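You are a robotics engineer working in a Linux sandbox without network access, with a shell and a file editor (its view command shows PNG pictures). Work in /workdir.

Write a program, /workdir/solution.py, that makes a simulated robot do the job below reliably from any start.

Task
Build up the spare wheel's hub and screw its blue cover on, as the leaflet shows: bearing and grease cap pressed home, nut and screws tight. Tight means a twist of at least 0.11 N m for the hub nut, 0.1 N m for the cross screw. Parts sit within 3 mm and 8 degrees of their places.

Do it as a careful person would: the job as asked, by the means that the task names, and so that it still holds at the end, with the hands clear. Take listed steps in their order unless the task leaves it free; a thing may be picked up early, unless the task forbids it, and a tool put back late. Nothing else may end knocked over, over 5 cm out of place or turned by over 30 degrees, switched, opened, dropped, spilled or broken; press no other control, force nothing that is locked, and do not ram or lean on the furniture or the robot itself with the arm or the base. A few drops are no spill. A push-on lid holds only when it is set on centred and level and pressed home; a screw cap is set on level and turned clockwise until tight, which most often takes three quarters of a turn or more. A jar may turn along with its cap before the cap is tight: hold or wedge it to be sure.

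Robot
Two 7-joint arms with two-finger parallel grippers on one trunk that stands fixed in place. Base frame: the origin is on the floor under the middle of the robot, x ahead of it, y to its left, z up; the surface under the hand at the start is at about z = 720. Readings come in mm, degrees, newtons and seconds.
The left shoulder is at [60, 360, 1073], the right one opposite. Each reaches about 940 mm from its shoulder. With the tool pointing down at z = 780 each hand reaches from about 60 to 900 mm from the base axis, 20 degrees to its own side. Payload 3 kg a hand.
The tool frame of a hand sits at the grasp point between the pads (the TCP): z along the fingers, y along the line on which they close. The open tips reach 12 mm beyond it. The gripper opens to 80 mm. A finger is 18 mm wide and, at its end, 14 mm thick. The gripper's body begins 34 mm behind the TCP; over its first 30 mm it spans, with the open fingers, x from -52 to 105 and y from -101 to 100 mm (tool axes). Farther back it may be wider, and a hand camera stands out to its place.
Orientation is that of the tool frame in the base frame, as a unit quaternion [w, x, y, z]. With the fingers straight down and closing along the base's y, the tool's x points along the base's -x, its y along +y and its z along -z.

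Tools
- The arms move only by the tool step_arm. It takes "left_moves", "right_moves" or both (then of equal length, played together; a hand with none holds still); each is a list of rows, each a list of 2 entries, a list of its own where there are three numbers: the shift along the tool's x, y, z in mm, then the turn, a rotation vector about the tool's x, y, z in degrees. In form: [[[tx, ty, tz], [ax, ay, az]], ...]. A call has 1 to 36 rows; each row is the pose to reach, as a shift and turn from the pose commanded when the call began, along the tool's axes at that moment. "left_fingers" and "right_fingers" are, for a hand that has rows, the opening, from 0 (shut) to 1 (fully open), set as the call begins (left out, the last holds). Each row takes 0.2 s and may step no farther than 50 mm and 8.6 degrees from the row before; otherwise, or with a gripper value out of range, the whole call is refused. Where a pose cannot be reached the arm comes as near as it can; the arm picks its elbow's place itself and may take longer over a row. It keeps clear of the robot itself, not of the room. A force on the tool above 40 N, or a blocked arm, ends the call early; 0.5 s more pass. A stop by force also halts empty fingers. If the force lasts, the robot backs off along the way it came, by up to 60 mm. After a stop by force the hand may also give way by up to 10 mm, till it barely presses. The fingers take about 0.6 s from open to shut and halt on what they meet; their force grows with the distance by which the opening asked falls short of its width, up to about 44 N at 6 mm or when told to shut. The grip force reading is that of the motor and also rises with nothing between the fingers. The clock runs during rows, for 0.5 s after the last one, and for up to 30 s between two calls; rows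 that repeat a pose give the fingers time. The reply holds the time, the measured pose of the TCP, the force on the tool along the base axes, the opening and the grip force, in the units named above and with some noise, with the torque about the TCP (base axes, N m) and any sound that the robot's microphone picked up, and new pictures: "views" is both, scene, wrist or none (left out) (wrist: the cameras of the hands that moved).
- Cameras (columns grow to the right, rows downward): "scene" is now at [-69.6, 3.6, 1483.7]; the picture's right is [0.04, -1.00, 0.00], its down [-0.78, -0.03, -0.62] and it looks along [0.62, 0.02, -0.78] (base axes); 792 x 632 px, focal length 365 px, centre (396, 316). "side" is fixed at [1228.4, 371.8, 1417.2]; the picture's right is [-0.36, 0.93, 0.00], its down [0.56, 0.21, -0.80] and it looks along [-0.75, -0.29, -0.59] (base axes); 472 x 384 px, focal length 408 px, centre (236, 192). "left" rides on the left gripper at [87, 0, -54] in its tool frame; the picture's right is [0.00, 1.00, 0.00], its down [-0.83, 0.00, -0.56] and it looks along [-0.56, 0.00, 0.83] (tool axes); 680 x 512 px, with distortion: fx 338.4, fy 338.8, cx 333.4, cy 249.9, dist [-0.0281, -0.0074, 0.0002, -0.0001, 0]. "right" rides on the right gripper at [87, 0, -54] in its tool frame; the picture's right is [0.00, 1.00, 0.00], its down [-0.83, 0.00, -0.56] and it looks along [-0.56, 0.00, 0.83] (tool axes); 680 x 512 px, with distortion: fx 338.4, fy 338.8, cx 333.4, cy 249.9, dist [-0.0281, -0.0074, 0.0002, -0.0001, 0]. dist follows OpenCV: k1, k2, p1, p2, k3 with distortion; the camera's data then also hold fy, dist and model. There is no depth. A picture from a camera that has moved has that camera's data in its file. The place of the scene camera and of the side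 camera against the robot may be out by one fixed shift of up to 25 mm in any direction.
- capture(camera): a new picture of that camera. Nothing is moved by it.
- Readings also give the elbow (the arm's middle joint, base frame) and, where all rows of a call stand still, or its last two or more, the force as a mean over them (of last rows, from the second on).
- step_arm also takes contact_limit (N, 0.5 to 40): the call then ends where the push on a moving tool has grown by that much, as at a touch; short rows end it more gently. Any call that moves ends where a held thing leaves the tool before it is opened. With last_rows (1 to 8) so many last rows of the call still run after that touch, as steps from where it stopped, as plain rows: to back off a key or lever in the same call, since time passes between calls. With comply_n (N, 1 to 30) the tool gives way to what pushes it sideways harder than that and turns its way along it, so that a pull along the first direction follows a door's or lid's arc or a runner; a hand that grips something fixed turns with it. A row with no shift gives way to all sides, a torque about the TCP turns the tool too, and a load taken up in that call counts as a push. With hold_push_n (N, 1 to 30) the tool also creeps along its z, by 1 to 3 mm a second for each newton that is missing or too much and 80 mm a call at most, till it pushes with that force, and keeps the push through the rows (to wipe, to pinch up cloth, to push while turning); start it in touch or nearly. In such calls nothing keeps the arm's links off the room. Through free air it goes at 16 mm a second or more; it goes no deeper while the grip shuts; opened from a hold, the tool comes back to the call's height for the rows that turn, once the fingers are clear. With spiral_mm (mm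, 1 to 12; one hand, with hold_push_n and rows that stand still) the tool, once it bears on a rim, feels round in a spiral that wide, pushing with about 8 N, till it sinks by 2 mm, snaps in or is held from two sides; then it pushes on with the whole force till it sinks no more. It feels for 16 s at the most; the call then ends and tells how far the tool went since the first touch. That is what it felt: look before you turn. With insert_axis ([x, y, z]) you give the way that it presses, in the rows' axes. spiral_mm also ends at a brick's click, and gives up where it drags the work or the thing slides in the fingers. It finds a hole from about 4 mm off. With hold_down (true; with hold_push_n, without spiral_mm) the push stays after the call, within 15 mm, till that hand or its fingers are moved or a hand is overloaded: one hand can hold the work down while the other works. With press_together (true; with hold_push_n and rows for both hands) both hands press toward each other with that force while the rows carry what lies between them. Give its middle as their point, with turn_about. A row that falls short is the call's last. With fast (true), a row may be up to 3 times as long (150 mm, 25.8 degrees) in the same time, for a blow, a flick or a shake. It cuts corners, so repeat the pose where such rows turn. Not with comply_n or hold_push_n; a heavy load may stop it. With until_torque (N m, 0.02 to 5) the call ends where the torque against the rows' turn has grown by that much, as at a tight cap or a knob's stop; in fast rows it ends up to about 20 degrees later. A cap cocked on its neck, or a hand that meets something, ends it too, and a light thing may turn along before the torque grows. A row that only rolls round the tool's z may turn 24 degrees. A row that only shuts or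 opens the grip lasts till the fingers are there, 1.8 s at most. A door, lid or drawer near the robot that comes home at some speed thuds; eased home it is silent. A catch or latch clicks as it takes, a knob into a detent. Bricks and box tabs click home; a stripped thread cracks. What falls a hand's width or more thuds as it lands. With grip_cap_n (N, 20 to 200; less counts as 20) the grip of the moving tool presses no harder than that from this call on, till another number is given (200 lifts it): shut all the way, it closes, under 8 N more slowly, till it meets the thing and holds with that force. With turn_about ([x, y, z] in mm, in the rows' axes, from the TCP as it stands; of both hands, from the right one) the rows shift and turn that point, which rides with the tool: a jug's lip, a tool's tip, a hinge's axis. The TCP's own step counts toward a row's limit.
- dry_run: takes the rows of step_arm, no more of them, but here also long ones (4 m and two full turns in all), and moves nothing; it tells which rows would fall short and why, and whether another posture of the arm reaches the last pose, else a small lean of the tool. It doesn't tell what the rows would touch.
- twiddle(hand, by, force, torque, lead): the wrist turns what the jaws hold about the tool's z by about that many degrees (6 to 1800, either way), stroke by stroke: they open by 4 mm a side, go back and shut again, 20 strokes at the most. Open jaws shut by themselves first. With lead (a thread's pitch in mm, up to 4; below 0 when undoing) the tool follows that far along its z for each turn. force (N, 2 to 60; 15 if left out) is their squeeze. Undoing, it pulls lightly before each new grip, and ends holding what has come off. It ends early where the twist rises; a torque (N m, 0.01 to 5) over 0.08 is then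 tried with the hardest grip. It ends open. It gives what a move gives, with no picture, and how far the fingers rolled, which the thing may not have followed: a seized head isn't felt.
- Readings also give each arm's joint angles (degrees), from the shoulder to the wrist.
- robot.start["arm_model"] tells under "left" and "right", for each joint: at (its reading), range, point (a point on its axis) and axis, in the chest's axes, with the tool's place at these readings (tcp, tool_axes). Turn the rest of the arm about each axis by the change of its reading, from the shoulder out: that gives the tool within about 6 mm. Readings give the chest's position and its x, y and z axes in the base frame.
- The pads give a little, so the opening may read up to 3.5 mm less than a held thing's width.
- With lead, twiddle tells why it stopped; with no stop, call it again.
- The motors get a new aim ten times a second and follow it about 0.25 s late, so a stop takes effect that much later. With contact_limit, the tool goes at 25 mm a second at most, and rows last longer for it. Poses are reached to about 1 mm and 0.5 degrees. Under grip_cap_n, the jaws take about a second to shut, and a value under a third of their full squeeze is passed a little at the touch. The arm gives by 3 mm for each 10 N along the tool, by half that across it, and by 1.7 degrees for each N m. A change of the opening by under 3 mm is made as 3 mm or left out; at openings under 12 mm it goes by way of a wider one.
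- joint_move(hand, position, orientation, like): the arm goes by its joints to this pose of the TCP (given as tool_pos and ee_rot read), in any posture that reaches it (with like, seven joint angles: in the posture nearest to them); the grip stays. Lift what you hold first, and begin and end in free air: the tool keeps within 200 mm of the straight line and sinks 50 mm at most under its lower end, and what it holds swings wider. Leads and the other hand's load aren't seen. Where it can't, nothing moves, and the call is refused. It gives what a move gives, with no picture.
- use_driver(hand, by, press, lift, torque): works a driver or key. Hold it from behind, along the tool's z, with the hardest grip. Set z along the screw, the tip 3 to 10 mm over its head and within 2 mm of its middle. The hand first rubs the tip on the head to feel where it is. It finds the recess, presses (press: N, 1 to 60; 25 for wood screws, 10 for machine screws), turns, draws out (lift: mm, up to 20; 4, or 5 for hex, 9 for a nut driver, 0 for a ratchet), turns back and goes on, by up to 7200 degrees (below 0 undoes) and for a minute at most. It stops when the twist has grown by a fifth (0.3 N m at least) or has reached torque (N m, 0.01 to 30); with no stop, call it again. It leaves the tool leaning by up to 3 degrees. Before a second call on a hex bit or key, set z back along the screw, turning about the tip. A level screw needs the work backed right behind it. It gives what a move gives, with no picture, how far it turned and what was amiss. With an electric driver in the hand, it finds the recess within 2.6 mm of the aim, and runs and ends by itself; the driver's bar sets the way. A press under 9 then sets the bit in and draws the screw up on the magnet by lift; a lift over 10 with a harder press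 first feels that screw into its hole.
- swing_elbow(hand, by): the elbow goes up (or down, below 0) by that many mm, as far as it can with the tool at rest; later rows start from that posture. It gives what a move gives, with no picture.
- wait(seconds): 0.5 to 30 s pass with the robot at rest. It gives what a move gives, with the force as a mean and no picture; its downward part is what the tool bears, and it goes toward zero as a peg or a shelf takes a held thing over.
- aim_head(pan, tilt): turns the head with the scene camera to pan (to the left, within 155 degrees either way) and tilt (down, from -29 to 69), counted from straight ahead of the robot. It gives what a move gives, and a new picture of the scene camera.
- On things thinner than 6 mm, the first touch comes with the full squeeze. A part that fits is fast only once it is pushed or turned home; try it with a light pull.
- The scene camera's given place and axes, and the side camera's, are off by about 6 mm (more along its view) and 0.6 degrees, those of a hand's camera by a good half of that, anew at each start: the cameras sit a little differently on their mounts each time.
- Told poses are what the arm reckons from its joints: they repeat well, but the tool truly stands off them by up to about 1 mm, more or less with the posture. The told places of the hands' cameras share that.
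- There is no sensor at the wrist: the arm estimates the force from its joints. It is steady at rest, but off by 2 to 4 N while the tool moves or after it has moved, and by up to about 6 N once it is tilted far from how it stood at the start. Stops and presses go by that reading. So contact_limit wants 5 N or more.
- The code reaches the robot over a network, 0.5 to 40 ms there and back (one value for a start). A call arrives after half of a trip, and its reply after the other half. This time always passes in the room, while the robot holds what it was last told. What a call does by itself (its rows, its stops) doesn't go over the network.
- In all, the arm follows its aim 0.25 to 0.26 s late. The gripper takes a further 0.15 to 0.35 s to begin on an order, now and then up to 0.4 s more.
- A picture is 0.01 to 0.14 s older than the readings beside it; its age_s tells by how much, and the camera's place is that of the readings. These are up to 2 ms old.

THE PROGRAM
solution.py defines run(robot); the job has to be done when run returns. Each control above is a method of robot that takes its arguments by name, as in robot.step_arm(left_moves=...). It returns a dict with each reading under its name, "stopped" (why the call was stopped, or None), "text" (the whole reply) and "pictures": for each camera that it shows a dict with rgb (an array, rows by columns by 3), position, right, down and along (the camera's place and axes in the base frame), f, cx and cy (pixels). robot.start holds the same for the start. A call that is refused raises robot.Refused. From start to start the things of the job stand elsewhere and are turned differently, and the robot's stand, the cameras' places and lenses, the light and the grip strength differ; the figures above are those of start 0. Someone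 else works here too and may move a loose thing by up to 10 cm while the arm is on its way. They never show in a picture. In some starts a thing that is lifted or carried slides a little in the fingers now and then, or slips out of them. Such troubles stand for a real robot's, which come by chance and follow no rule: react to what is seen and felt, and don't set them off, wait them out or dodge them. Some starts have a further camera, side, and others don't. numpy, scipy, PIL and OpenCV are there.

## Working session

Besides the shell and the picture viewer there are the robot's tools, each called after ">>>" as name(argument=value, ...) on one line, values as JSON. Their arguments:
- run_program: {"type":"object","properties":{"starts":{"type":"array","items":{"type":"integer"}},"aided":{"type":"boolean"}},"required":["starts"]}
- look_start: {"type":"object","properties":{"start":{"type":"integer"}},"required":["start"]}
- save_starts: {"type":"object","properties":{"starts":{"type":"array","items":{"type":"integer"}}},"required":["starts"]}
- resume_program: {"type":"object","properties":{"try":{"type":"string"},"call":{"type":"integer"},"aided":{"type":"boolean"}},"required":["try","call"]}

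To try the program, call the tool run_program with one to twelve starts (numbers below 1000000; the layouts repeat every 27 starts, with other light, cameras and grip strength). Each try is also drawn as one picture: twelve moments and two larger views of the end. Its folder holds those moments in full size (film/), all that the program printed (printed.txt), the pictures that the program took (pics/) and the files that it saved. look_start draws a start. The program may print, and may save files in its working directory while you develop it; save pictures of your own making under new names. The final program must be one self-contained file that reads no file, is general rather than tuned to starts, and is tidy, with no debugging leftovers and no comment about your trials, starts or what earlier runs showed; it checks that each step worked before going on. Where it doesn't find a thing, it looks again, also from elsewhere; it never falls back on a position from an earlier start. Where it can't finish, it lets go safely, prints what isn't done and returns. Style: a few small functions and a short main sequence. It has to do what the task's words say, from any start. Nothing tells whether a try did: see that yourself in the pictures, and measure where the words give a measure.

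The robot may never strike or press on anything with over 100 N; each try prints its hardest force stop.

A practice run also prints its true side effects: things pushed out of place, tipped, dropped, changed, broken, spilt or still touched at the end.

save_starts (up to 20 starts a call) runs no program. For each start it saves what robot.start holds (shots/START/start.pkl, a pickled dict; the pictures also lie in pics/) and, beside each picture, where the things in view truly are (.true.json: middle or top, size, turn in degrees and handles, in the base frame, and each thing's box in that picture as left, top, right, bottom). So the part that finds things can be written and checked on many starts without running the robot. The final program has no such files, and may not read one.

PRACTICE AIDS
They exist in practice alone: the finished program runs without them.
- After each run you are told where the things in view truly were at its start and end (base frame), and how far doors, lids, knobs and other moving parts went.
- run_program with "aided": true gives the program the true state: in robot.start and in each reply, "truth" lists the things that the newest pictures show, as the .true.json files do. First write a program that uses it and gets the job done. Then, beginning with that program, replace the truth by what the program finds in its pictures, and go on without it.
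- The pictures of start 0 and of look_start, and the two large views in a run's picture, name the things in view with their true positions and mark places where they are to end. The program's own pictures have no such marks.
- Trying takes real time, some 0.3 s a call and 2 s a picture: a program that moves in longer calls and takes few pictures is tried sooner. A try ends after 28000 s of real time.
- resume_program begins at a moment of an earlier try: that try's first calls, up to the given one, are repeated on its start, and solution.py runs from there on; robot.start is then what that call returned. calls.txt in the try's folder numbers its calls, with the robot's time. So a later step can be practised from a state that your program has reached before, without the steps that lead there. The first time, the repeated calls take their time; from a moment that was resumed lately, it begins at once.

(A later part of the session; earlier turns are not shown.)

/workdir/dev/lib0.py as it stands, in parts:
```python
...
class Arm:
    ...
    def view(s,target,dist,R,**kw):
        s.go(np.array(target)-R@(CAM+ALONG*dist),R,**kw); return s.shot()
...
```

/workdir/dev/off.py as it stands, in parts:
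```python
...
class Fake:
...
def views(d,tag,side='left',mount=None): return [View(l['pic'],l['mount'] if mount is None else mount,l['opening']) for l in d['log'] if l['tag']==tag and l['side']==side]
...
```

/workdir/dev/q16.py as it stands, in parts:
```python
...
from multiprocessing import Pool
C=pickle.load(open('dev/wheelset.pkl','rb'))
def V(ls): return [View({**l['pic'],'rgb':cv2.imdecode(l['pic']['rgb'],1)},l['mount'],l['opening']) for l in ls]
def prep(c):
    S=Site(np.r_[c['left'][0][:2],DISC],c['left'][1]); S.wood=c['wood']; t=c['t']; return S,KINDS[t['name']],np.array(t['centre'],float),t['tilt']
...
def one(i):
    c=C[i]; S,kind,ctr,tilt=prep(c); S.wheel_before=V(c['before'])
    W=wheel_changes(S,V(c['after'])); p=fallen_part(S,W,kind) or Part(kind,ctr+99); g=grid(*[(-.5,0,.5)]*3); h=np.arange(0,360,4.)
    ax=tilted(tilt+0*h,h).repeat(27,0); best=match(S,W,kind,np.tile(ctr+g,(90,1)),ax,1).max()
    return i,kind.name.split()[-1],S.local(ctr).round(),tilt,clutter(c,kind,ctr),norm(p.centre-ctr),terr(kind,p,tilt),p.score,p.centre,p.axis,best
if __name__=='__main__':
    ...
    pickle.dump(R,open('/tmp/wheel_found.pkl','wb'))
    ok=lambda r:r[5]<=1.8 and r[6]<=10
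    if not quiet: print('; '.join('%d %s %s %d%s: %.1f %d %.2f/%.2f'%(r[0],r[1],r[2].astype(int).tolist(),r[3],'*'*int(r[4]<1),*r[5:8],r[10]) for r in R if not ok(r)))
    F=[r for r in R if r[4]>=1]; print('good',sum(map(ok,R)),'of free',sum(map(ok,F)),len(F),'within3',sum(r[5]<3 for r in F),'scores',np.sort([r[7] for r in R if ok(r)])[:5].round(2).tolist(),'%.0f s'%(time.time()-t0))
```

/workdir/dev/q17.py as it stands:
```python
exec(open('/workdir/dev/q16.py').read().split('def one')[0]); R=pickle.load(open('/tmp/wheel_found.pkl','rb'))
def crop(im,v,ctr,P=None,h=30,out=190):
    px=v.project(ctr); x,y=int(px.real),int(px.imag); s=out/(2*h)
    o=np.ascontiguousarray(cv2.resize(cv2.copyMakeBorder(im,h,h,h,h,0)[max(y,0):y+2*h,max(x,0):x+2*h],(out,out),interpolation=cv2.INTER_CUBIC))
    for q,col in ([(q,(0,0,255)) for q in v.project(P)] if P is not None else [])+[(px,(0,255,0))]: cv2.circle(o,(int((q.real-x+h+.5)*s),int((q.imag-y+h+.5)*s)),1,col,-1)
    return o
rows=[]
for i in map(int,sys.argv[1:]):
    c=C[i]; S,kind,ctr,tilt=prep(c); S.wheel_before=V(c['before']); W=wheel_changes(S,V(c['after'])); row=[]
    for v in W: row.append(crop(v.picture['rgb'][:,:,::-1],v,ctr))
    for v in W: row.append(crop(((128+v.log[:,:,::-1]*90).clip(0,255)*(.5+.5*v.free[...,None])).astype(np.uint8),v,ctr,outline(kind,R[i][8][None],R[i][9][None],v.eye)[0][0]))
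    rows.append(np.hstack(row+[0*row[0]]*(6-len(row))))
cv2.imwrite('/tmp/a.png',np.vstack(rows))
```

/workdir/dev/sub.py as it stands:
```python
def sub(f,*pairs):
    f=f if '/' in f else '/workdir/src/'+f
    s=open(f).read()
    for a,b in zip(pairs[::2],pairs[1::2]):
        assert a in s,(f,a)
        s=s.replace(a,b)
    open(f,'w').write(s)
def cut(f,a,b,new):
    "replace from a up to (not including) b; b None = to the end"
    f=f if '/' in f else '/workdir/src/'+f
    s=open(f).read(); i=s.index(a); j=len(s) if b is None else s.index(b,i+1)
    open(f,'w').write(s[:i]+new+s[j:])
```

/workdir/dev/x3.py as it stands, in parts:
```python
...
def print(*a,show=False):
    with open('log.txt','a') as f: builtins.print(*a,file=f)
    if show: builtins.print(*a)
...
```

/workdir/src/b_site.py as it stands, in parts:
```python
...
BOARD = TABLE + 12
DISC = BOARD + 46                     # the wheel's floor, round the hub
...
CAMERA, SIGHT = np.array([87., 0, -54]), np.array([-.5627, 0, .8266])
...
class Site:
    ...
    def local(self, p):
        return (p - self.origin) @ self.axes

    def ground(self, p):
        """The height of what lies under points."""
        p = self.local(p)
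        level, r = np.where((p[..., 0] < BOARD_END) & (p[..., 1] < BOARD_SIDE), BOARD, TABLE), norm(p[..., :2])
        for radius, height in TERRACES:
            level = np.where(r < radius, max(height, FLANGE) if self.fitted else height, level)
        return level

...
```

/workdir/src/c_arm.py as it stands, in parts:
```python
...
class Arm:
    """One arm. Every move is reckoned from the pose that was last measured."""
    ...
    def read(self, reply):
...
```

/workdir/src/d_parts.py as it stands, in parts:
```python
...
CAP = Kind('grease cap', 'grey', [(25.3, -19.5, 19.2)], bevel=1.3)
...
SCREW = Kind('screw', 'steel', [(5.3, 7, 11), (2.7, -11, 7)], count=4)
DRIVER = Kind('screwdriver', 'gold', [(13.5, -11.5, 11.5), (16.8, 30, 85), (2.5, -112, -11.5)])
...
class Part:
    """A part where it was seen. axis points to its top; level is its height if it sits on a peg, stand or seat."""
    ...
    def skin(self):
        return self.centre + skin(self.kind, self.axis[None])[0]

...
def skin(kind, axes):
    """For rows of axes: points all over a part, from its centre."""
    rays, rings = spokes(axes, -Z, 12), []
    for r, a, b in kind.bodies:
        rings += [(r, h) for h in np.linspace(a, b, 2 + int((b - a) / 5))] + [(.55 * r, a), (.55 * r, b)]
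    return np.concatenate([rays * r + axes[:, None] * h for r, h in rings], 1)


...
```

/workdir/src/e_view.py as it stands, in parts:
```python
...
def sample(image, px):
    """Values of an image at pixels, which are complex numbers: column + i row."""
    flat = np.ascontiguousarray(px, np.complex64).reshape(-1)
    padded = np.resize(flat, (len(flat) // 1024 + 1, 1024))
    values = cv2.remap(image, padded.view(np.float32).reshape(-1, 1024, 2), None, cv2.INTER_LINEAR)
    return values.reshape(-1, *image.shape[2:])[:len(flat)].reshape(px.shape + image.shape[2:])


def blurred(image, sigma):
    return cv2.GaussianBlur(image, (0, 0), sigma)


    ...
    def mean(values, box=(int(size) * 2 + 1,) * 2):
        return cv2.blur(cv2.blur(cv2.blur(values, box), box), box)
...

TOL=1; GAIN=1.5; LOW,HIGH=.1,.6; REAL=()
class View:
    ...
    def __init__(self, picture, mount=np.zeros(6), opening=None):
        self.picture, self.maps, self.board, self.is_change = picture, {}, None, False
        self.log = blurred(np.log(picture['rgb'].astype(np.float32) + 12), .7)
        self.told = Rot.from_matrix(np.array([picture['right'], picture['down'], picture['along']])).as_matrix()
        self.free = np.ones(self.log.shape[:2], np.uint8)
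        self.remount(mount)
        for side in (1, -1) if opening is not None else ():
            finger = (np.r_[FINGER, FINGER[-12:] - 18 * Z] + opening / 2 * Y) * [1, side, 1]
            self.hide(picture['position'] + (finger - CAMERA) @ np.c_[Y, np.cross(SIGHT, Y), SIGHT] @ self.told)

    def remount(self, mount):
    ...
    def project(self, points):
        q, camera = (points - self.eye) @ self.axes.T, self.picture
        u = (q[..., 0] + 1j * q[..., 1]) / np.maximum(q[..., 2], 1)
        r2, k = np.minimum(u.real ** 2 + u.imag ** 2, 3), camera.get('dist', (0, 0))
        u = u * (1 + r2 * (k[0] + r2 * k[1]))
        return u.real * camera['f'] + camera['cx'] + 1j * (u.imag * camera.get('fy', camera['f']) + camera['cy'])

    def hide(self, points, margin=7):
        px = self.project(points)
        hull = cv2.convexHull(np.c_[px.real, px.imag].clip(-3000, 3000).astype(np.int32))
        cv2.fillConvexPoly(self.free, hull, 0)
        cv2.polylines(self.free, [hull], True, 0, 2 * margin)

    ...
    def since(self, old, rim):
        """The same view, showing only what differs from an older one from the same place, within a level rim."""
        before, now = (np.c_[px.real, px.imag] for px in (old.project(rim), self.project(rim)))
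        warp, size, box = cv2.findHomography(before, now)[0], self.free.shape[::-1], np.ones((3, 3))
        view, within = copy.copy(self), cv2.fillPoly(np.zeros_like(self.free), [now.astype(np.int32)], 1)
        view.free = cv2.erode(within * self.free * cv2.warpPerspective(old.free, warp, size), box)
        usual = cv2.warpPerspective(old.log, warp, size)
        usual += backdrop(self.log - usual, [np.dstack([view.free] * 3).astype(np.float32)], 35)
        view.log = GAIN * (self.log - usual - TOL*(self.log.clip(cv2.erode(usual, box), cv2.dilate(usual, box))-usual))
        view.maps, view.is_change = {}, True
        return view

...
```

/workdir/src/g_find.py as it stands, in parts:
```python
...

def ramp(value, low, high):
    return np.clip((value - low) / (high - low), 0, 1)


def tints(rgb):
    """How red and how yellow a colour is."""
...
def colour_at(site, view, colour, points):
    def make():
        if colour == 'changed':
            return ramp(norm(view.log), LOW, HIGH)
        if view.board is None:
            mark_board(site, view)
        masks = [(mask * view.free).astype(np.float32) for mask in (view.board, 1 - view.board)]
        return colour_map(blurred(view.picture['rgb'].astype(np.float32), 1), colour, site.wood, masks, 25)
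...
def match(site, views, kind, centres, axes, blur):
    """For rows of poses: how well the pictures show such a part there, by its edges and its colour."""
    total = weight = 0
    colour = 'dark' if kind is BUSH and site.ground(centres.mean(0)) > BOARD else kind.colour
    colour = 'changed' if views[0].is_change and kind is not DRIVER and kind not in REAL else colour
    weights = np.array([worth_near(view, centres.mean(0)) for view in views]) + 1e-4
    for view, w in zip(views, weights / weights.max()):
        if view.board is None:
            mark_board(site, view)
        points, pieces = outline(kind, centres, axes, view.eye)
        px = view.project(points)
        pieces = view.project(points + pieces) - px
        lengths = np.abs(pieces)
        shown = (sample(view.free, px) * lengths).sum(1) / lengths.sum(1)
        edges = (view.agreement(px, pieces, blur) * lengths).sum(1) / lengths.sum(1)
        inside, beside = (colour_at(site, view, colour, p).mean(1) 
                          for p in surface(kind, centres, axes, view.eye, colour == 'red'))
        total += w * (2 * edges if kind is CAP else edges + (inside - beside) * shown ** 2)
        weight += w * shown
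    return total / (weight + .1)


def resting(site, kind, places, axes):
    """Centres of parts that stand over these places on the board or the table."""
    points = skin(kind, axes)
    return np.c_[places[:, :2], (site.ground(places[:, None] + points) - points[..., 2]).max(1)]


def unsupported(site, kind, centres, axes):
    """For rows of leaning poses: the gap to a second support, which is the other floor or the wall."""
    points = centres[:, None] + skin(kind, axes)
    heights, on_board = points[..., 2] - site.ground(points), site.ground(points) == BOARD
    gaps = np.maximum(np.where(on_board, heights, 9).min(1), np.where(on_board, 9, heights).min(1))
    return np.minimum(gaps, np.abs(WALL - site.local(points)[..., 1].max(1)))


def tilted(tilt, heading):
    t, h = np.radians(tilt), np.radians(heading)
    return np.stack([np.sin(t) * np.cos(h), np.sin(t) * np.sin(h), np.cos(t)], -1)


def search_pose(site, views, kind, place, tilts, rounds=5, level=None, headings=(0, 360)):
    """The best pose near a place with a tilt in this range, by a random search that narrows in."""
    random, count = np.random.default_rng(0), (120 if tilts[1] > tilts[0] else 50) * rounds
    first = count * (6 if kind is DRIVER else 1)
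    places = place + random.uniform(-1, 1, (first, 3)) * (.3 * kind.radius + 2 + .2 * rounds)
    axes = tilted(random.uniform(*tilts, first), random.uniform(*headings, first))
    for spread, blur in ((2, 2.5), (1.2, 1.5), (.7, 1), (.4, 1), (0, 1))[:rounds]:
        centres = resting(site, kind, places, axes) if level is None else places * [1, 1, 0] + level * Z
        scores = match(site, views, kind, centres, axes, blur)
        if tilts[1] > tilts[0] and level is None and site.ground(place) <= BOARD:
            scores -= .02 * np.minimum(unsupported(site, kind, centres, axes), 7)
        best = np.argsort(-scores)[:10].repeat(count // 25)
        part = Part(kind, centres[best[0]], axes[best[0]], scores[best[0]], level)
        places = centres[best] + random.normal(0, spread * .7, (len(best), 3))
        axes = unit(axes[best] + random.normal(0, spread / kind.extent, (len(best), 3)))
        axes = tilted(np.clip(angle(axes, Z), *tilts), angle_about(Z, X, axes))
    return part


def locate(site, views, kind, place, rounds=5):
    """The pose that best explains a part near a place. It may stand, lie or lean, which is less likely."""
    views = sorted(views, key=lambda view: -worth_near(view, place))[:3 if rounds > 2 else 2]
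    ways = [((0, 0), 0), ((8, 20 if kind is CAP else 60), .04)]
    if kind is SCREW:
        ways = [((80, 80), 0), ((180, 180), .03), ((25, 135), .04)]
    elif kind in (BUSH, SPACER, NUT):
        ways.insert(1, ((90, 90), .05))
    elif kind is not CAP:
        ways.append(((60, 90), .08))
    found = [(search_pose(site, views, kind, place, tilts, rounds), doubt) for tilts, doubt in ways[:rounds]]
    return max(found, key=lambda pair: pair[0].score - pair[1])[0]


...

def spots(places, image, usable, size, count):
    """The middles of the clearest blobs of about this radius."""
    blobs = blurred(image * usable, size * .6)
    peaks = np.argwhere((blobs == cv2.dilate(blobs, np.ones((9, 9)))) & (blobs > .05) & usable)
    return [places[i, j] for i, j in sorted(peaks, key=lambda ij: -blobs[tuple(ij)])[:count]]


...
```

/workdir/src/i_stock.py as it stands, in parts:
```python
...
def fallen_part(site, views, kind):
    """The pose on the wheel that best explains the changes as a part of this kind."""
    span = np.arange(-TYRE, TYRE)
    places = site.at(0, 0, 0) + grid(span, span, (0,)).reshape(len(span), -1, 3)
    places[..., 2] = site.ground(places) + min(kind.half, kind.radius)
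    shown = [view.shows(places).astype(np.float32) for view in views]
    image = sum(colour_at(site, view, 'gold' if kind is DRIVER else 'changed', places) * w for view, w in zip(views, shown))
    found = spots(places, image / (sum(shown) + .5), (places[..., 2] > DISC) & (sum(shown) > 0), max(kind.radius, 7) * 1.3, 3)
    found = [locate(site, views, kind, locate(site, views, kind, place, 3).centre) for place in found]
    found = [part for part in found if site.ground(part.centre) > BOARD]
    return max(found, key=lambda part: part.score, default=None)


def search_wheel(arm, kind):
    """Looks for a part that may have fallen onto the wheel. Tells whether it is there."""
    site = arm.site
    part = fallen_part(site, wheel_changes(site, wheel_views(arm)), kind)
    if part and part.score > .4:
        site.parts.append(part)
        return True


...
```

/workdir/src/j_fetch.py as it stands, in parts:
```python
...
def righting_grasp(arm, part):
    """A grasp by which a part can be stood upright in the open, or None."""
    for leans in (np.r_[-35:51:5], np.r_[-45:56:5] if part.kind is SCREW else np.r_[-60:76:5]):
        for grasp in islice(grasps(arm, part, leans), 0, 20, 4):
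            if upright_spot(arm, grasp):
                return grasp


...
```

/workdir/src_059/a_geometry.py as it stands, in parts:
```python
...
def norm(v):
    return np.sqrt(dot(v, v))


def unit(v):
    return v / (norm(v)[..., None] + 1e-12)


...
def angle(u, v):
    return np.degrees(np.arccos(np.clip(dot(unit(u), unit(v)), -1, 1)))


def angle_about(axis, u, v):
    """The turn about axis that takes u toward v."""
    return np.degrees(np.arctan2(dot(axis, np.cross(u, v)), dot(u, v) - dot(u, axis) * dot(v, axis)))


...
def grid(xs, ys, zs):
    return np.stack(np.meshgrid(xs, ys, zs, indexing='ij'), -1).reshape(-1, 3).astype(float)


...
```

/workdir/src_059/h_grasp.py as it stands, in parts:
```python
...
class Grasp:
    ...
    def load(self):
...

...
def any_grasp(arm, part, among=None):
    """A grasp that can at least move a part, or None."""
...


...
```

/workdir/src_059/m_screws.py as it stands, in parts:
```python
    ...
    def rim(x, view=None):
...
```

View /tmp/a.png

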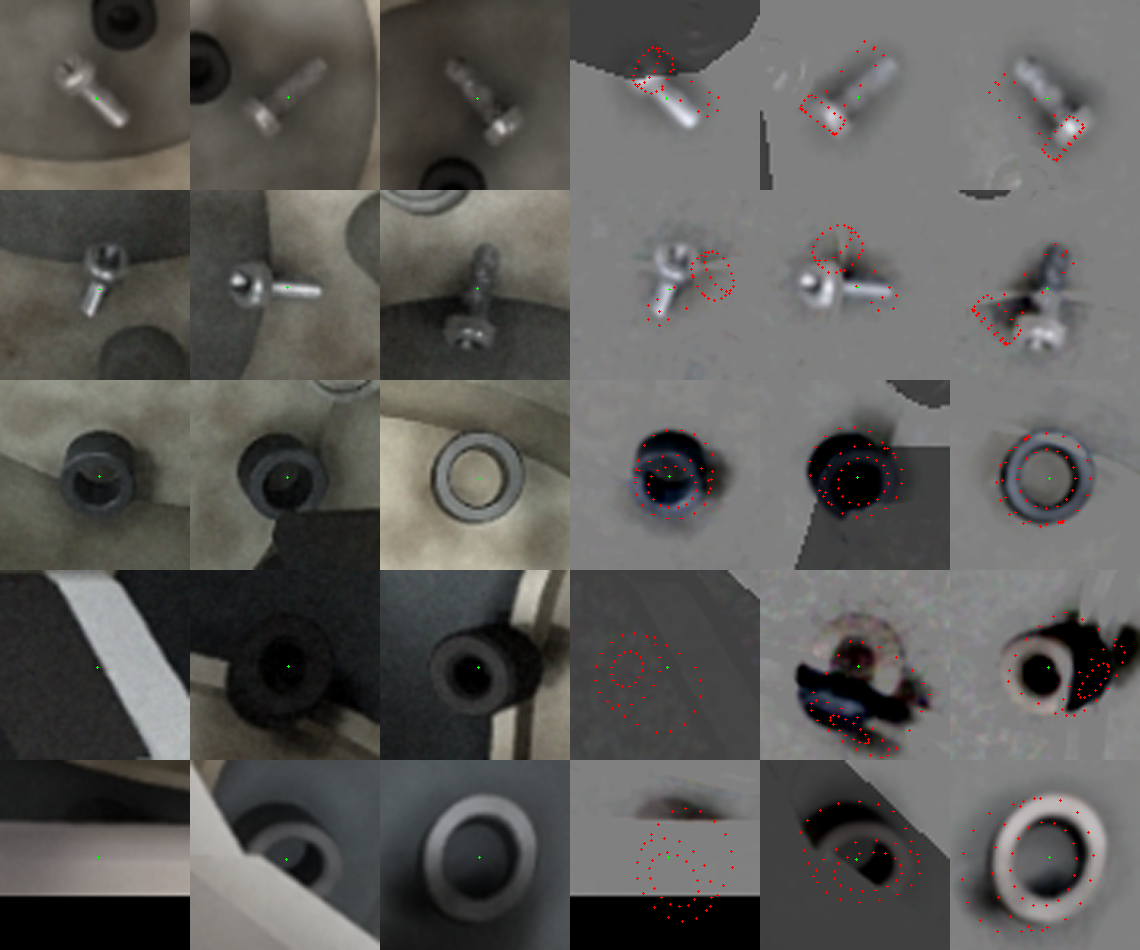

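```bash
cd /workdir; cat > /tmp/ed.py <<'E'
exec(open('/workdir/dev/sub.py').read())
sub('e_view.py','''        view.log = GAIN * (self.log - usual - TOL*(self.log.clip(cv2.erode(usual, box), cv2.dilate(usual, box))-usual))
''','''        view.change = self.log - self.log.clip(cv2.erode(usual, box), cv2.dilate(usual, box))
        view.log = GAIN * (self.log - MIX*usual)
''','TOL=1; GAIN=1.5;','MIX=0; CW=1; DARK=1; FLAT=1; DOUBT=.04; GAIN=1;','''            self.hide(picture['position'] + (finger - CAMERA) @ np.c_[Y, np.cross(SIGHT, Y), SIGHT] @ self.told)
''','''            for points in (finger, grid((0, 33), (0, side * 101), (-34,))):
                self.hide(picture['position'] + (points - CAMERA) @ np.c_[Y, np.cross(SIGHT, Y), SIGHT] @ self.told)
''')
sub('g_find.py','''            return ramp(norm(view.log), LOW, HIGH)
''','''            shade = np.minimum(view.change.mean(2, keepdims=True), 0)
            return ramp(norm(view.change - (1-DARK)*shade), LOW, HIGH)
''','''edges + (inside - beside) * shown ** 2)''','''edges + (CW if colour=='changed' else 1)*(inside - beside) * shown ** 2)''',
'''    for view, w in zip(views, weights / weights.max()):''','''    for view, w in zip(views, (weights / weights.max())**FLAT):''','''((8, 20 if kind is CAP else 60), .04)]''','''((8, 20 if kind is CAP else 60), DOUBT)]''')
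E
python /tmp/ed.py; sed -i "s/ok=lambda r:r\[5\]<=1.8 and r\[6\]<=10/ok=lambda r:r[5]<=2.5 and r[6]<=12/; s/'within3',sum(r\[5\]<3 for r in F)/'within4',sum(r[5]<4 for r in F),[(n,sum(ok(r) for r in F if r[1]==n)) for n in ('screw','bush','washer','spacer')]/" dev/q16.py
export OMP_NUM_THREADS=1 OPENBLAS_NUM_THREADS=1; B='REAL=(BEARING,SEAL,NUT,BUSH)'
for a in "CW=1" "CW=0" "CW=.3" "CW=1;DARK=.3" "CW=.5;DARK=0" "CW=.3;GAIN=.5" "CW=.3;GAIN=.5;MIX=1" "CW=.5;DARK=.3;GAIN=.6;FLAT=.3" "CW=.5;DARK=.3;GAIN=.6;FLAT=.3;MIX=1"; do echo -n "$a  "; python dev/q16.py -q "$B" "$a"; done
```

```text
CW=1  good 52 of free 42 63 within4 48 [('screw', np.int64(6)), ('bush', np.int64(15)), ('washer', np.int64(5)), ('spacer', np.int64(4))] scores [0.64, 0.65, 0.66, 0.67, 0.68] 33 s
CW=0  good 52 of free 42 63 within4 48 [('screw', np.int64(7)), ('bush', np.int64(15)), ('washer', np.int64(5)), ('spacer', np.int64(3))] scores [0.24, 0.26, 0.27, 0.27, 0.28] 34 s
CW=.3  good 53 of free 43 63 within4 49 [('screw', np.int64(7)), ('bush', np.int64(15)), ('washer', np.int64(5)), ('spacer', np.int64(4))] scores [0.34, 0.36, 0.37, 0.38, 0.38] 31 s
CW=1;DARK=.3  good 51 of free 42 63 within4 50 [('screw', np.int64(7)), ('bush', np.int64(15)), ('washer', np.int64(5)), ('spacer', np.int64(4))] scores [0.37, 0.37, 0.4, 0.44, 0.44] 33 s
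CW=.5;DARK=0  good 24 of free 19 63 within4 24 [('screw', np.int64(3)), ('bush', np.int64(0)), ('washer', np.int64(5)), ('spacer', np.int64(0))] scores [0.28, 0.31, 0.34, 0.45, 0.49] 26 s
CW=.3;GAIN=.5  good 53 of free 44 63 within4 49 [('screw', np.int64(8)), ('bush', np.int64(15)), ('washer', np.int64(5)), ('spacer', np.int64(4))] scores [0.26, 0.28, 0.29, 0.3, 0.31] 33 s
CW=.3;GAIN=.5;MIX=1  good 54 of free 44 63 within4 52 [('screw', np.int64(8)), ('bush', np.int64(15)), ('washer', np.int64(5)), ('spacer', np.int64(4))] scores [0.27, 0.27, 0.27, 0.29, 0.3] 30 s
CW=.5;DARK=.3;GAIN=.6;FLAT=.3  good 52 of free 43 63 within4 53 [('screw', np.int64(9)), ('bush', np.int64(14)), ('washer', np.int64(5)), ('spacer', np.int64(4))] scores [0.23, 0.25, 0.27, 0.27, 0.27] 32 s
CW=.5;DARK=.3;GAIN=.6;FLAT=.3;MIX=1  good 53 of free 44 63 within4 51 [('screw', np.int64(9)), ('bush', np.int64(15)), ('washer', np.int64(5)), ('spacer', np.int64(4))] scores [0.23, 0.25, 0.27, 0.27, 0.29] 32 s
```

```bash
cd /workdir; export OMP_NUM_THREADS=1 OPENBLAS_NUM_THREADS=1; python dev/q16.py 'REAL=(BEARING,SEAL,NUT,BUSH)' "CW=.5;DARK=.3;GAIN=.6;FLAT=.3"; python dev/q17.py 22 29 48 68 72
```

```text
0 washer [-42, 56, 784] 19: 171.5 18 1.00/0.32; 1 spacer [144, 62, 829] 169: 3.6 10 0.83/0.77; 4 seal [94, 55, 783] 180: 3.4 11 0.55/0.68; 11 screw [-53, 142, 826] 94: 3.9 4 0.64/0.71; 15 bearing [25, 9, 793] 21: 2.8 11 0.96/0.90; 23 screw [87, 115, 824] 78: 5.6 2 0.88/0.86; 29 screw [-35, 61, 785] 95: 3.5 5 0.27/0.25; 30 seal [-1, 29, 791] 17: 4.5 16 1.06/1.00; 31 nut [77, 69, 819] 0: 32.2 19 0.36/0.85; 33 screw [-8, 2, 787] 80*: 171.5 79 1.00/0.00; 34 screw [-95, 118, 826] 94: 3.6 4 0.64/0.81; 36 screw [-31, 96, 793] 80*: 10.2 0 0.36/0.36; 37 cap [-28, 71, 811] 80*: 7.3 61 0.29/0.61; 41 bush [-49, 137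, 828] 5: 5.7 85 0.90/0.96; 45 bush [98, 67, 787] 90: 3.8 29 0.71/0.95; 46 screw [68, 53, 790] 0*: 0.9 179 0.32/0.35; 48 screw [-56, 43, 785] 95: 7.5 14 0.19/0.22; 50 cap [23, 70, 805] 163*: 36.2 152 0.37/0.81; 53 bush [-51, 130, 829] 0: 6.9 90 0.90/0.65; 54 screw [60, 48, 785] 67: 12.6 112 0.34/0.30; 58 screw [42, 73, 788] 44*: 10.9 90 0.40/0.41; 60 screw [67, 97, 783] 80: 2.7 0 0.16/0.14; 61 bush [-91, 113, 829] 52: 8.7 4 0.59/0.71; 66 bearing [-17, 69, 788] 13: 1.8 12 1.27/1.36; 70 nut [-10, 27, 792] 23: 2.9 10 1.09/0.89; 72 screw [100, 53, 783] 80: 25.3 99 0.43/0.25
good 52 of free 43 63 within4 53 [('screw', np.int64(9)), ('bush', np.int64(14)), ('washer', np.int64(5)), ('spacer', np.int64(4))] scores [0.23, 0.25, 0.27, 0.27, 0.27] 30 s
```

View /tmp/a.png

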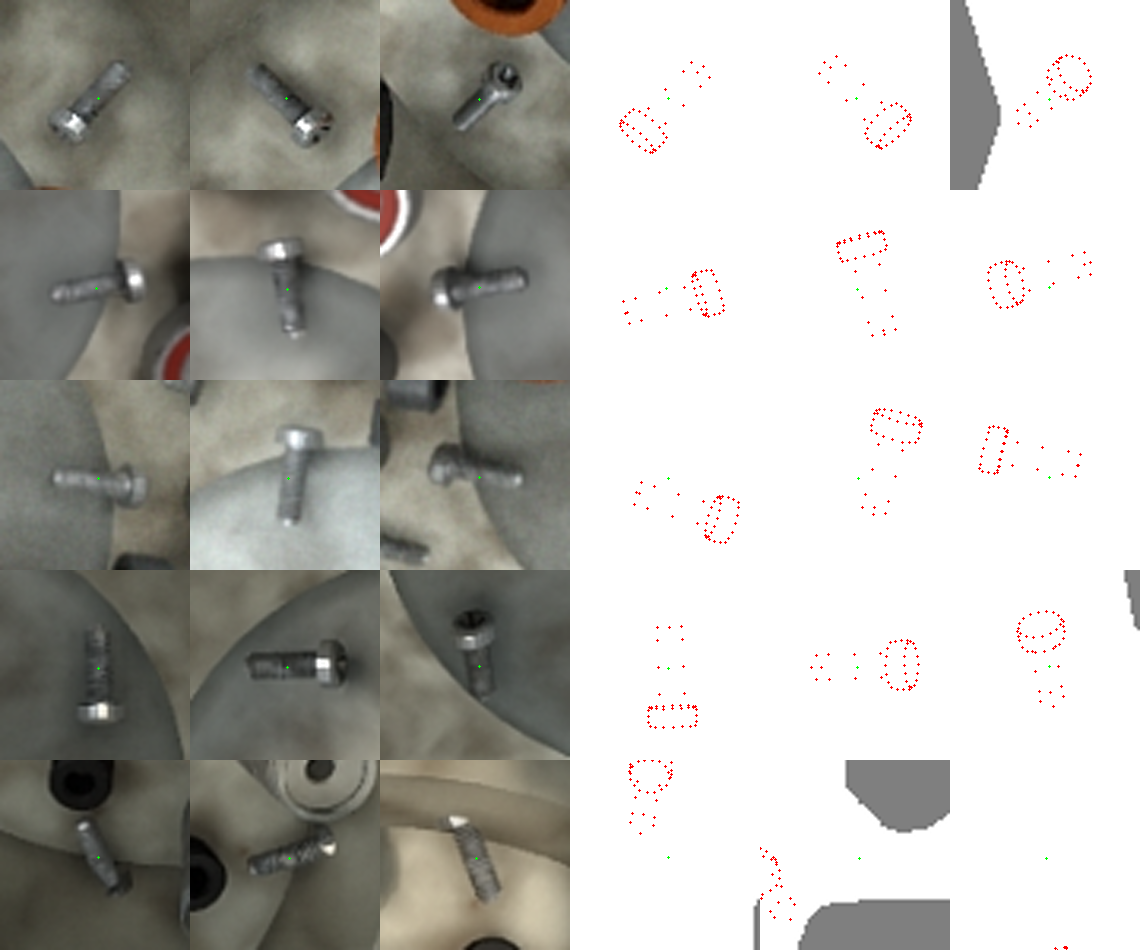

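```bash
cd /workdir; cat > /tmp/ed.py <<'E'
exec(open('/workdir/dev/sub.py').read())
cut('g_find.py','def search_pose(','def locate(','''def search_pose(site, views, kind, place, tilts, rounds=5, level=None, headings=(0, 360)):
    """The best pose near a place with a tilt in this range, by a random search that narrows in."""
    leaning, on_wheel = tilts[1] > tilts[0] and level is None, site.ground(place) > BOARD
    random, count = np.random.default_rng(0), (120 if tilts[1] > tilts[0] else 50) * rounds
    first = count * (6 if kind is DRIVER else 1)
    centres = place + random.uniform(-1, 1, (first, 3)) * (.3 * kind.radius + 2 + .2 * rounds)
    axes = tilted(random.uniform(*tilts, first), random.uniform(*headings, first))
    for spread, blur in ((2, 2.5), (1.2, 1.5), (.7, 1), (.4, 1), (0, 1))[:rounds]:
        if not (leaning and on_wheel and spread < 2):
            centres[:, 2] = level or resting(site, kind, centres, axes)
        scores = match(site, views, kind, centres, axes, blur)
        if leaning and not on_wheel:
            scores -= .02 * np.minimum(unsupported(site, kind, centres, axes), 7)
        best = np.argsort(-scores)[:10].repeat(count // 25)
        part = Part(kind, centres[best[0]], axes[best[0]], scores[best[0]], level)
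        centres = centres[best] + random.normal(0, spread * .7, (len(best), 3))
        axes = unit(axes[best] + random.normal(0, spread / kind.extent, (len(best), 3)))
        axes = tilted(np.clip(angle(axes, Z), *tilts), angle_about(Z, X, axes))
    return part


''')
sub('g_find.py','''    """Centres of parts that stand over these places on the board or the table."""
    points = skin(kind, axes)
    return np.c_[places[:, :2], (site.ground(places[:, None] + points) - points[..., 2]).max(1)]''','''    """The heights of the centres of parts that rest on the ground at these places."""
    points = skin(kind, axes)
    return (site.ground(places[:, None] + points) - points[..., 2]).max(1)''','''            return ramp(norm(view.change - (1-DARK)*shade), LOW, HIGH)
''','''            return ramp(norm(view.change - (1-DARK)*shade), LOW, HIGH)
        if colour == 'moved':
            return ramp(norm(view.change), .05, .4)
''')
sub('i_stock.py',"'gold' if kind is DRIVER else 'changed'","'gold' if kind is DRIVER else 'moved'")
E
python /tmp/ed.py; grep -n "resting(" src/*.py dev/x3.py | grep -v "def "; sed -i "s/^C=pickle.load(open('dev\/wheelset.pkl','rb'))/C=pickle.load(open('dev\/wheelset.pkl','rb'))/; s/F=\[r for r in R if r\[4\]>=1\]/F=[r for r in R if r[4]>=1 and r[1]!='screw']/; s/sum(ok(r) for r in F if r\[1\]==n))/int(sum(ok(r) for r in R if r[1]==n)))/" dev/q16.py; export OMP_NUM_THREADS=1 OPENBLAS_NUM_THREADS=1;  B='REAL=(BEARING,SEAL,NUT,BUSH)'
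for a in "CW=.5;DARK=.3;GAIN=.6;FLAT=.3" "CW=.5;DARK=.3;GAIN=.6;FLAT=.3;DOUBT=0" "CW=.3;GAIN=.6;FLAT=.3;DOUBT=0" "CW=.3;GAIN=1;FLAT=.3;DOUBT=0"  "CW=.3;GAIN=1;FLAT=1;DOUBT=0" "CW=.3;GAIN=.6;FLAT=.3;DOUBT=0;MIX=1" "CW=.3;GAIN=.6;FLAT=.3;DOUBT=0;REAL=()"  "CW=0;GAIN=.6;FLAT=.3;DOUBT=0"; do echo -n "$a  "; python dev/q16.py -q "$B" "$a"; done
```

```text
src/g_find.py:128:            centres[:, 2] = level or resting(site, kind, centres, axes)
CW=.5;DARK=.3;GAIN=.6;FLAT=.3  good 54 of free 36 46 within4 40 [('screw', 12), ('bush', 19), ('washer', 5), ('spacer', 4)] scores [0.23, 0.25, 0.27, 0.27, 0.27] 41 s
CW=.5;DARK=.3;GAIN=.6;FLAT=.3;DOUBT=0  good 52 of free 35 46 within4 40 [('screw', 12), ('bush', 16), ('washer', 5), ('spacer', 5)] scores [0.23, 0.25, 0.27, 0.27, 0.27] 40 s
CW=.3;GAIN=.6;FLAT=.3;DOUBT=0  good 49 of free 34 46 within4 39 [('screw', 10), ('bush', 16), ('washer', 5), ('spacer', 4)] scores [0.27, 0.28, 0.29, 0.31, 0.33] 42 s
CW=.3;GAIN=1;FLAT=.3;DOUBT=0  good 48 of free 32 46 within4 40 [('screw', 9), ('bush', 16), ('washer', 5), ('spacer', 4)] scores [0.34, 0.35, 0.37, 0.39, 0.4] 36 s
CW=.3;GAIN=1;FLAT=1;DOUBT=0  good 46 of free 31 46 within4 39 [('screw', 10), ('bush', 16), ('washer', 5), ('spacer', 3)] scores [0.34, 0.36, 0.37, 0.38, 0.38] 33 s
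CW=.3;GAIN=.6;FLAT=.3;DOUBT=0;MIX=1  good 48 of free 32 46 within4 41 [('screw', 10), ('bush', 16), ('washer', 4), ('spacer', 4)] scores [0.29, 0.29, 0.29, 0.31, 0.32] 28 s
CW=.3;GAIN=.6;FLAT=.3;DOUBT=0;REAL=()  good 53 of free 37 46 within4 43 [('screw', 10), ('bush', 19), ('washer', 5), ('spacer', 4)] scores [0.27, 0.28, 0.29, 0.31, 0.33] 25 s
CW=0;GAIN=.6;FLAT=.3;DOUBT=0  good 49 of free 34 46 within4 39 [('screw', 10), ('bush', 16), ('washer', 5), ('spacer', 4)] scores [0.18, 0.19, 0.2, 0.22, 0.24] 35 s
```

```bash
cd /workdir; export OMP_NUM_THREADS=1 OPENBLAS_NUM_THREADS=1
for a in "CW=.3;GAIN=.6;FLAT=.3" "CW=.3;GAIN=.6;FLAT=1" "CW=.3;GAIN=.6;FLAT=.3;DARK=.5" "CW=.2;GAIN=.5;FLAT=.3" "CW=.3;GAIN=.6;FLAT=.3;MIX=1" "CW=.3;GAIN=1;FLAT=.3" "CW=.3;GAIN=.6;FLAT=.3;LOW=.05;HIGH=.4" ; do echo -n "$a  "; python dev/q16.py -q "$a"; done; python dev/q16.py "CW=.3;GAIN=.6;FLAT=.3;DARK=.5"
```

```text
CW=.3;GAIN=.6;FLAT=.3  good 52 of free 35 46 within4 42 [('screw', 10), ('bush', 19), ('washer', 4), ('spacer', 4)] scores [0.28, 0.29, 0.31, 0.33, 0.37] 41 s
CW=.3;GAIN=.6;FLAT=1  good 51 of free 34 46 within4 42 [('screw', 11), ('bush', 20), ('washer', 4), ('spacer', 4)] scores [0.29, 0.3, 0.32, 0.34, 0.36] 35 s
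CW=.3;GAIN=.6;FLAT=.3;DARK=.5  good 54 of free 36 46 within4 43 [('screw', 11), ('bush', 19), ('washer', 4), ('spacer', 5)] scores [0.24, 0.26, 0.26, 0.26, 0.26] 33 s
CW=.2;GAIN=.5;FLAT=.3  good 51 of free 35 46 within4 42 [('screw', 9), ('bush', 19), ('washer', 4), ('spacer', 4)] scores [0.23, 0.23, 0.24, 0.25, 0.28] 27 s
CW=.3;GAIN=.6;FLAT=.3;MIX=1  good 51 of free 34 46 within4 40 [('screw', 10), ('bush', 19), ('washer', 4), ('spacer', 4)] scores [0.29, 0.29, 0.29, 0.31, 0.32] 33 s
CW=.3;GAIN=1;FLAT=.3  good 49 of free 33 46 within4 43 [('screw', 9), ('bush', 19), ('washer', 4), ('spacer', 4)] scores [0.34, 0.35, 0.37, 0.39, 0.4] 41 s
CW=.3;GAIN=.6;FLAT=.3;LOW=.05;HIGH=.4  good 51 of free 35 46 within4 42 [('screw', 9), ('bush', 19), ('washer', 4), ('spacer', 4)] scores [0.28, 0.29, 0.3, 0.32, 0.34] 42 s
0 washer [-42, 56, 784] 19: 0.5 18 0.28/0.30; 3 screw [36, 37, 787] 80: 120.7 54 0.47/0.33; 4 seal [94, 55, 783] 180: 1.1 14 0.59/0.63; 13 washer [39, 37, 784] 0: 164.9 59 0.61/0.55; 15 bearing [25, 9, 793] 21: 3.7 10 0.68/0.53; 21 screw [-43, 78, 783] 81: 106.9 53 0.37/0.31; 23 screw [87, 115, 824] 78: 4.0 3 0.77/0.68; 30 seal [-1, 29, 791] 17: 4.5 16 0.78/0.76; 31 nut [77, 69, 819] 0: 13.0 48 0.26/0.56; 33 screw [-8, 2, 787] 80*: 90.7 0 0.05/0.00; 35 bush [30, 75, 788] 81: 2.6 62 0.58/0.74; 36 screw [-31, 96, 793] 80*: 11.0 40 0.40/0.32; 37 cap [-28, 71, 811] 80*: 7.3 68 0.29/0.61; 42 screw [-45, 13, 787] 81: 2.5 18 0.34/0.32; 45 bush [98, 67, 787] 90: 2.5 50 0.43/0.58; 46 screw [68, 53, 790] 0*: 5.2 25 0.32/0.31; 48 screw [-56, 43, 785] 95: 4.7 13 0.25/0.21; 50 cap [23, 70, 805] 163*: 3.3 146 0.92/0.81; 54 screw [60, 48, 785] 67: 2.3 13 0.24/0.24; 60 screw [67, 97, 783] 80: 13.7 54 0.21/0.12; 66 bearing [-17, 69, 788] 13: 2.1 14 0.53/0.44; 68 screw [-63, 14, 787] 80: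 3.4 21 0.36/0.30; 70 nut [-10, 27, 792] 23: 2.6 8 0.72/0.65; 72 screw [100, 53, 783] 80: 24.4 53 0.40/0.24
good 54 of free 36 46 within4 43 [('screw', 11), ('bush', 19), ('washer', 4), ('spacer', 5)] scores [0.24, 0.26, 0.26, 0.26, 0.26] 42 s
```

```bash
cd /workdir; cat > /tmp/ed.py <<'E'
exec(open('/workdir/dev/sub.py').read())
sub('e_view.py','''        view.change = self.log - self.log.clip(cv2.erode(usual, box), cv2.dilate(usual, box))
        view.log = GAIN * (self.log - MIX*usual)
        view.maps, view.is_change = {}, True
''','''        change = norm(self.log - self.log.clip(cv2.erode(usual, box), cv2.dilate(usual, box)))
        view.change = cv2.morphologyEx(ramp(change, .05, .4), cv2.MORPH_OPEN, box)
        view.log, view.maps = .6 * self.log, {}
''','''MIX=0; CW=1; DARK=1; FLAT=1; DOUBT=.04; GAIN=1; LOW,HIGH=.1,.6; REAL=()
''','\n','self.board, self.is_change = picture, {}, None, False','self.board, self.change = picture, {}, None, None',
'''"""The same view, showing only what differs from an older one from the same place, within a level rim."""''','''"""The same view within a level rim, with a map of what differs from an older one from the same place."""''',
'''def blurred(image, sigma):''','''def ramp(value, low, high):
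    return np.clip((value - low) / (high - low), 0, 1)


def blurred(image, sigma):''')
sub('g_find.py','''def ramp(value, low, high):
    return np.clip((value - low) / (high - low), 0, 1)


''','','''            shade = np.minimum(view.change.mean(2, keepdims=True), 0)
            return ramp(norm(view.change - (1-DARK)*shade), LOW, HIGH)
        if colour == 'moved':
            return ramp(norm(view.change), .05, .4)
''','''            return .3 * view.change
''',"(CW if colour=='changed' else 1)*",'','(weights / weights.max())**FLAT','weights / weights.max()','60), DOUBT)','60), .04)',
"colour = 'changed' if views[0].is_change and kind is not DRIVER and kind not in REAL else colour","colour = colour if views[0].change is None or kind is DRIVER else 'changed'",
'''def spots(places, image, usable, size, count):''','''def spots(places, image, usable, size, count, least=.05):''','(blobs > .05)','(blobs > least)')
cut('i_stock.py','    image = sum(colour_at','def search_wheel(','''    image = sum(sample(view.change, view.project(places)) * w for view, w in zip(views, shown)) / (sum(shown) + .5)
    if SHOW:
        b=blurred(image,max(kind.radius,7)*.78); d=norm((places-SHOW[0])[...,:2]); SHOW.append((b[d<kind.extent+3].max(),b[d>kind.extent+35].max()))
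    for place in spots(places, image, places[..., 2] > DISC, 1.3 * max(kind.radius, 7), 1, .03):
        return locate(site, views, kind, locate(site, views, kind, place, 3).centre)

SHOW=[]
''')
E
python /tmp/ed.py; sed -i "s/W=wheel_changes(S,V(c\['after'\])); p=/W=wheel_changes(S,V(c['after'])); SHOW[:]=[ctr]; p=/; s/p.centre,p.axis,best/p.centre,p.axis,best,SHOW[-1]/" dev/q16.py; echo "    print('true',sorted((round(float(r[11][0]),2),r[1]) for r in R)[:9],'false',sorted(round(float(r[11][1]),2) for r in R)[-14:])" >> dev/q16.py;  export OMP_NUM_THREADS=1 OPENBLAS_NUM_THREADS=1; python dev/q16.py
```

```text
0 washer [-42, 56, 784] 19: 4.7 18 0.24/0.27; 1 spacer [144, 62, 829] 169: 2.9 10 0.60/0.60; 3 screw [36, 37, 787] 80: 4.7 0 0.31/0.24; 4 seal [94, 55, 783] 180: 2.9 15 0.57/0.65; 15 bearing [25, 9, 793] 21: 4.3 7 0.68/0.51; 23 screw [87, 115, 824] 78: 5.5 2 0.69/0.65; 27 bearing [-38, 98, 784] 180: 3.5 0 0.56/0.50; 29 screw [-35, 61, 785] 95: 4.6 1 0.33/0.24; 30 seal [-1, 29, 791] 17: 4.5 16 0.74/0.73; 31 nut [77, 69, 819] 0: 27.4 11 0.34/0.54; 33 screw [-8, 2, 787] 80*: 87.6 0 0.05/0.00; 34 screw [-95, 118, 826] 94: 3.6 5 0.55/0.60; 36 screw [-31, 96, 793] 80*: 7.7 48 0.38/0.33; 37 cap [-28, 71, 811] 80*: 4.9 68 0.35/0.60; 46 screw [68, 53, 790] 0*: 6.2 29 0.35/0.30; 48 screw [-56, 43, 785] 95: 4.7 12 0.32/0.23; 50 cap [23, 70, 805] 163*: 3.2 146 0.92/0.80; 54 screw [60, 48, 785] 67: 4.6 13 0.29/0.21; 60 screw [67, 97, 783] 80: 10.6 0 0.19/0.15; 66 bearing [-17, 69, 788] 13: 3.5 12 0.50/0.41; 68 screw [-63, 14, 787] 80: 3.6 4 0.36/0.33; 72 screw [100, 53, 783] 80: 7.0 0 0.27/0.27; 77 cap [130, 87, 845] 4: 5.1 15 0.94/0.89
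good 55 of free 37 46 within4 41 [('screw', 11), ('bush', 21), ('washer', 5), ('spacer', 4)] scores [0.29, 0.3, 0.31, 0.32, 0.32] 37 s
true [(0.0, 'screw'), (0.17, 'washer'), (0.19, 'washer'), (0.21, 'nut'), (0.26, 'washer'), (0.27, 'bearing'), (0.27, 'washer'), (0.3, 'washer'), (0.31, 'screw')] false [0.15, 0.17, 0.18, 0.18, 0.19, 0.24, 0.27, 0.28, 0.32, 0.32, 0.33, 0.35, 0.37, 0.38]
```

```bash
cd /workdir; cat > dev/q19.py <<'E'
exec(open('/workdir/dev/q16.py').read().split('def one')[0]); R=pickle.load(open('/tmp/wheel_found.pkl','rb'))
def one(i):
    c=C[i]; S,kind,ctr,tilt=prep(c)
    if kind is SCREW: return None
    L=Arm(Fake(c['k']),'left'); L.site=S; p=Part(kind,R[i][8],R[i][9]); S.parts=[p]; t=time.time()
    g=righting_grasp(L,p); a=g or any_grasp(L,p)
    return R[i][1],S.local(p.centre).round().astype(int).tolist(),round(p.tilt),'right' if g else 'any' if a else 'NONE',round(time.time()-t,1)
with Pool(2) as P: O=[o for o in P.map(one,range(len(C))) if o]
print(len(O),sum(o[3]=='right' for o in O),max(o[4] for o in O)); print([o[:4] for o in O if o[3]!='right'])
E
export OMP_NUM_THREADS=1 OPENBLAS_NUM_THREADS=1; python dev/q19.py
```

```text
55 36 7.1
[('seal', [93, 55, 786], 15, 'NONE'), ('bush', [64, 50, 787], 90, 'any'), ('bush', [-41, 87, 784], 0, 'any'), ('cap', [-32, 87, 800], 8, 'NONE'), ('spacer', [100, 41, 784], 0, 'NONE'), ('spacer', [41, 103, 784], 0, 'NONE'), ('bearing', [-35, 98, 784], 0, 'NONE'), ('bush', [48, 86, 784], 0, 'NONE'), ('bush', [30, 75, 790], 90, 'any'), ('washer', [81, 40, 780], 0, 'NONE'), ('spacer', [-42, 70, 789], 90, 'any'), ('bush', [-50, 138, 827], 8, 'any'), ('nut', [-21, -30, 793], 90, 'any'), ('bush', [96, 66, 787], 90, 'NONE'), ('bush', [-57, 25, 791], 90, 'any'), ('bush', [29, 6, 791], 90, 'any'), ('spacer', [34, 98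, 789], 90, 'any'), ('bush', [93, -23, 787], 90, 'any'), ('bush', [54, 96, 784], 0, 'NONE')]
```

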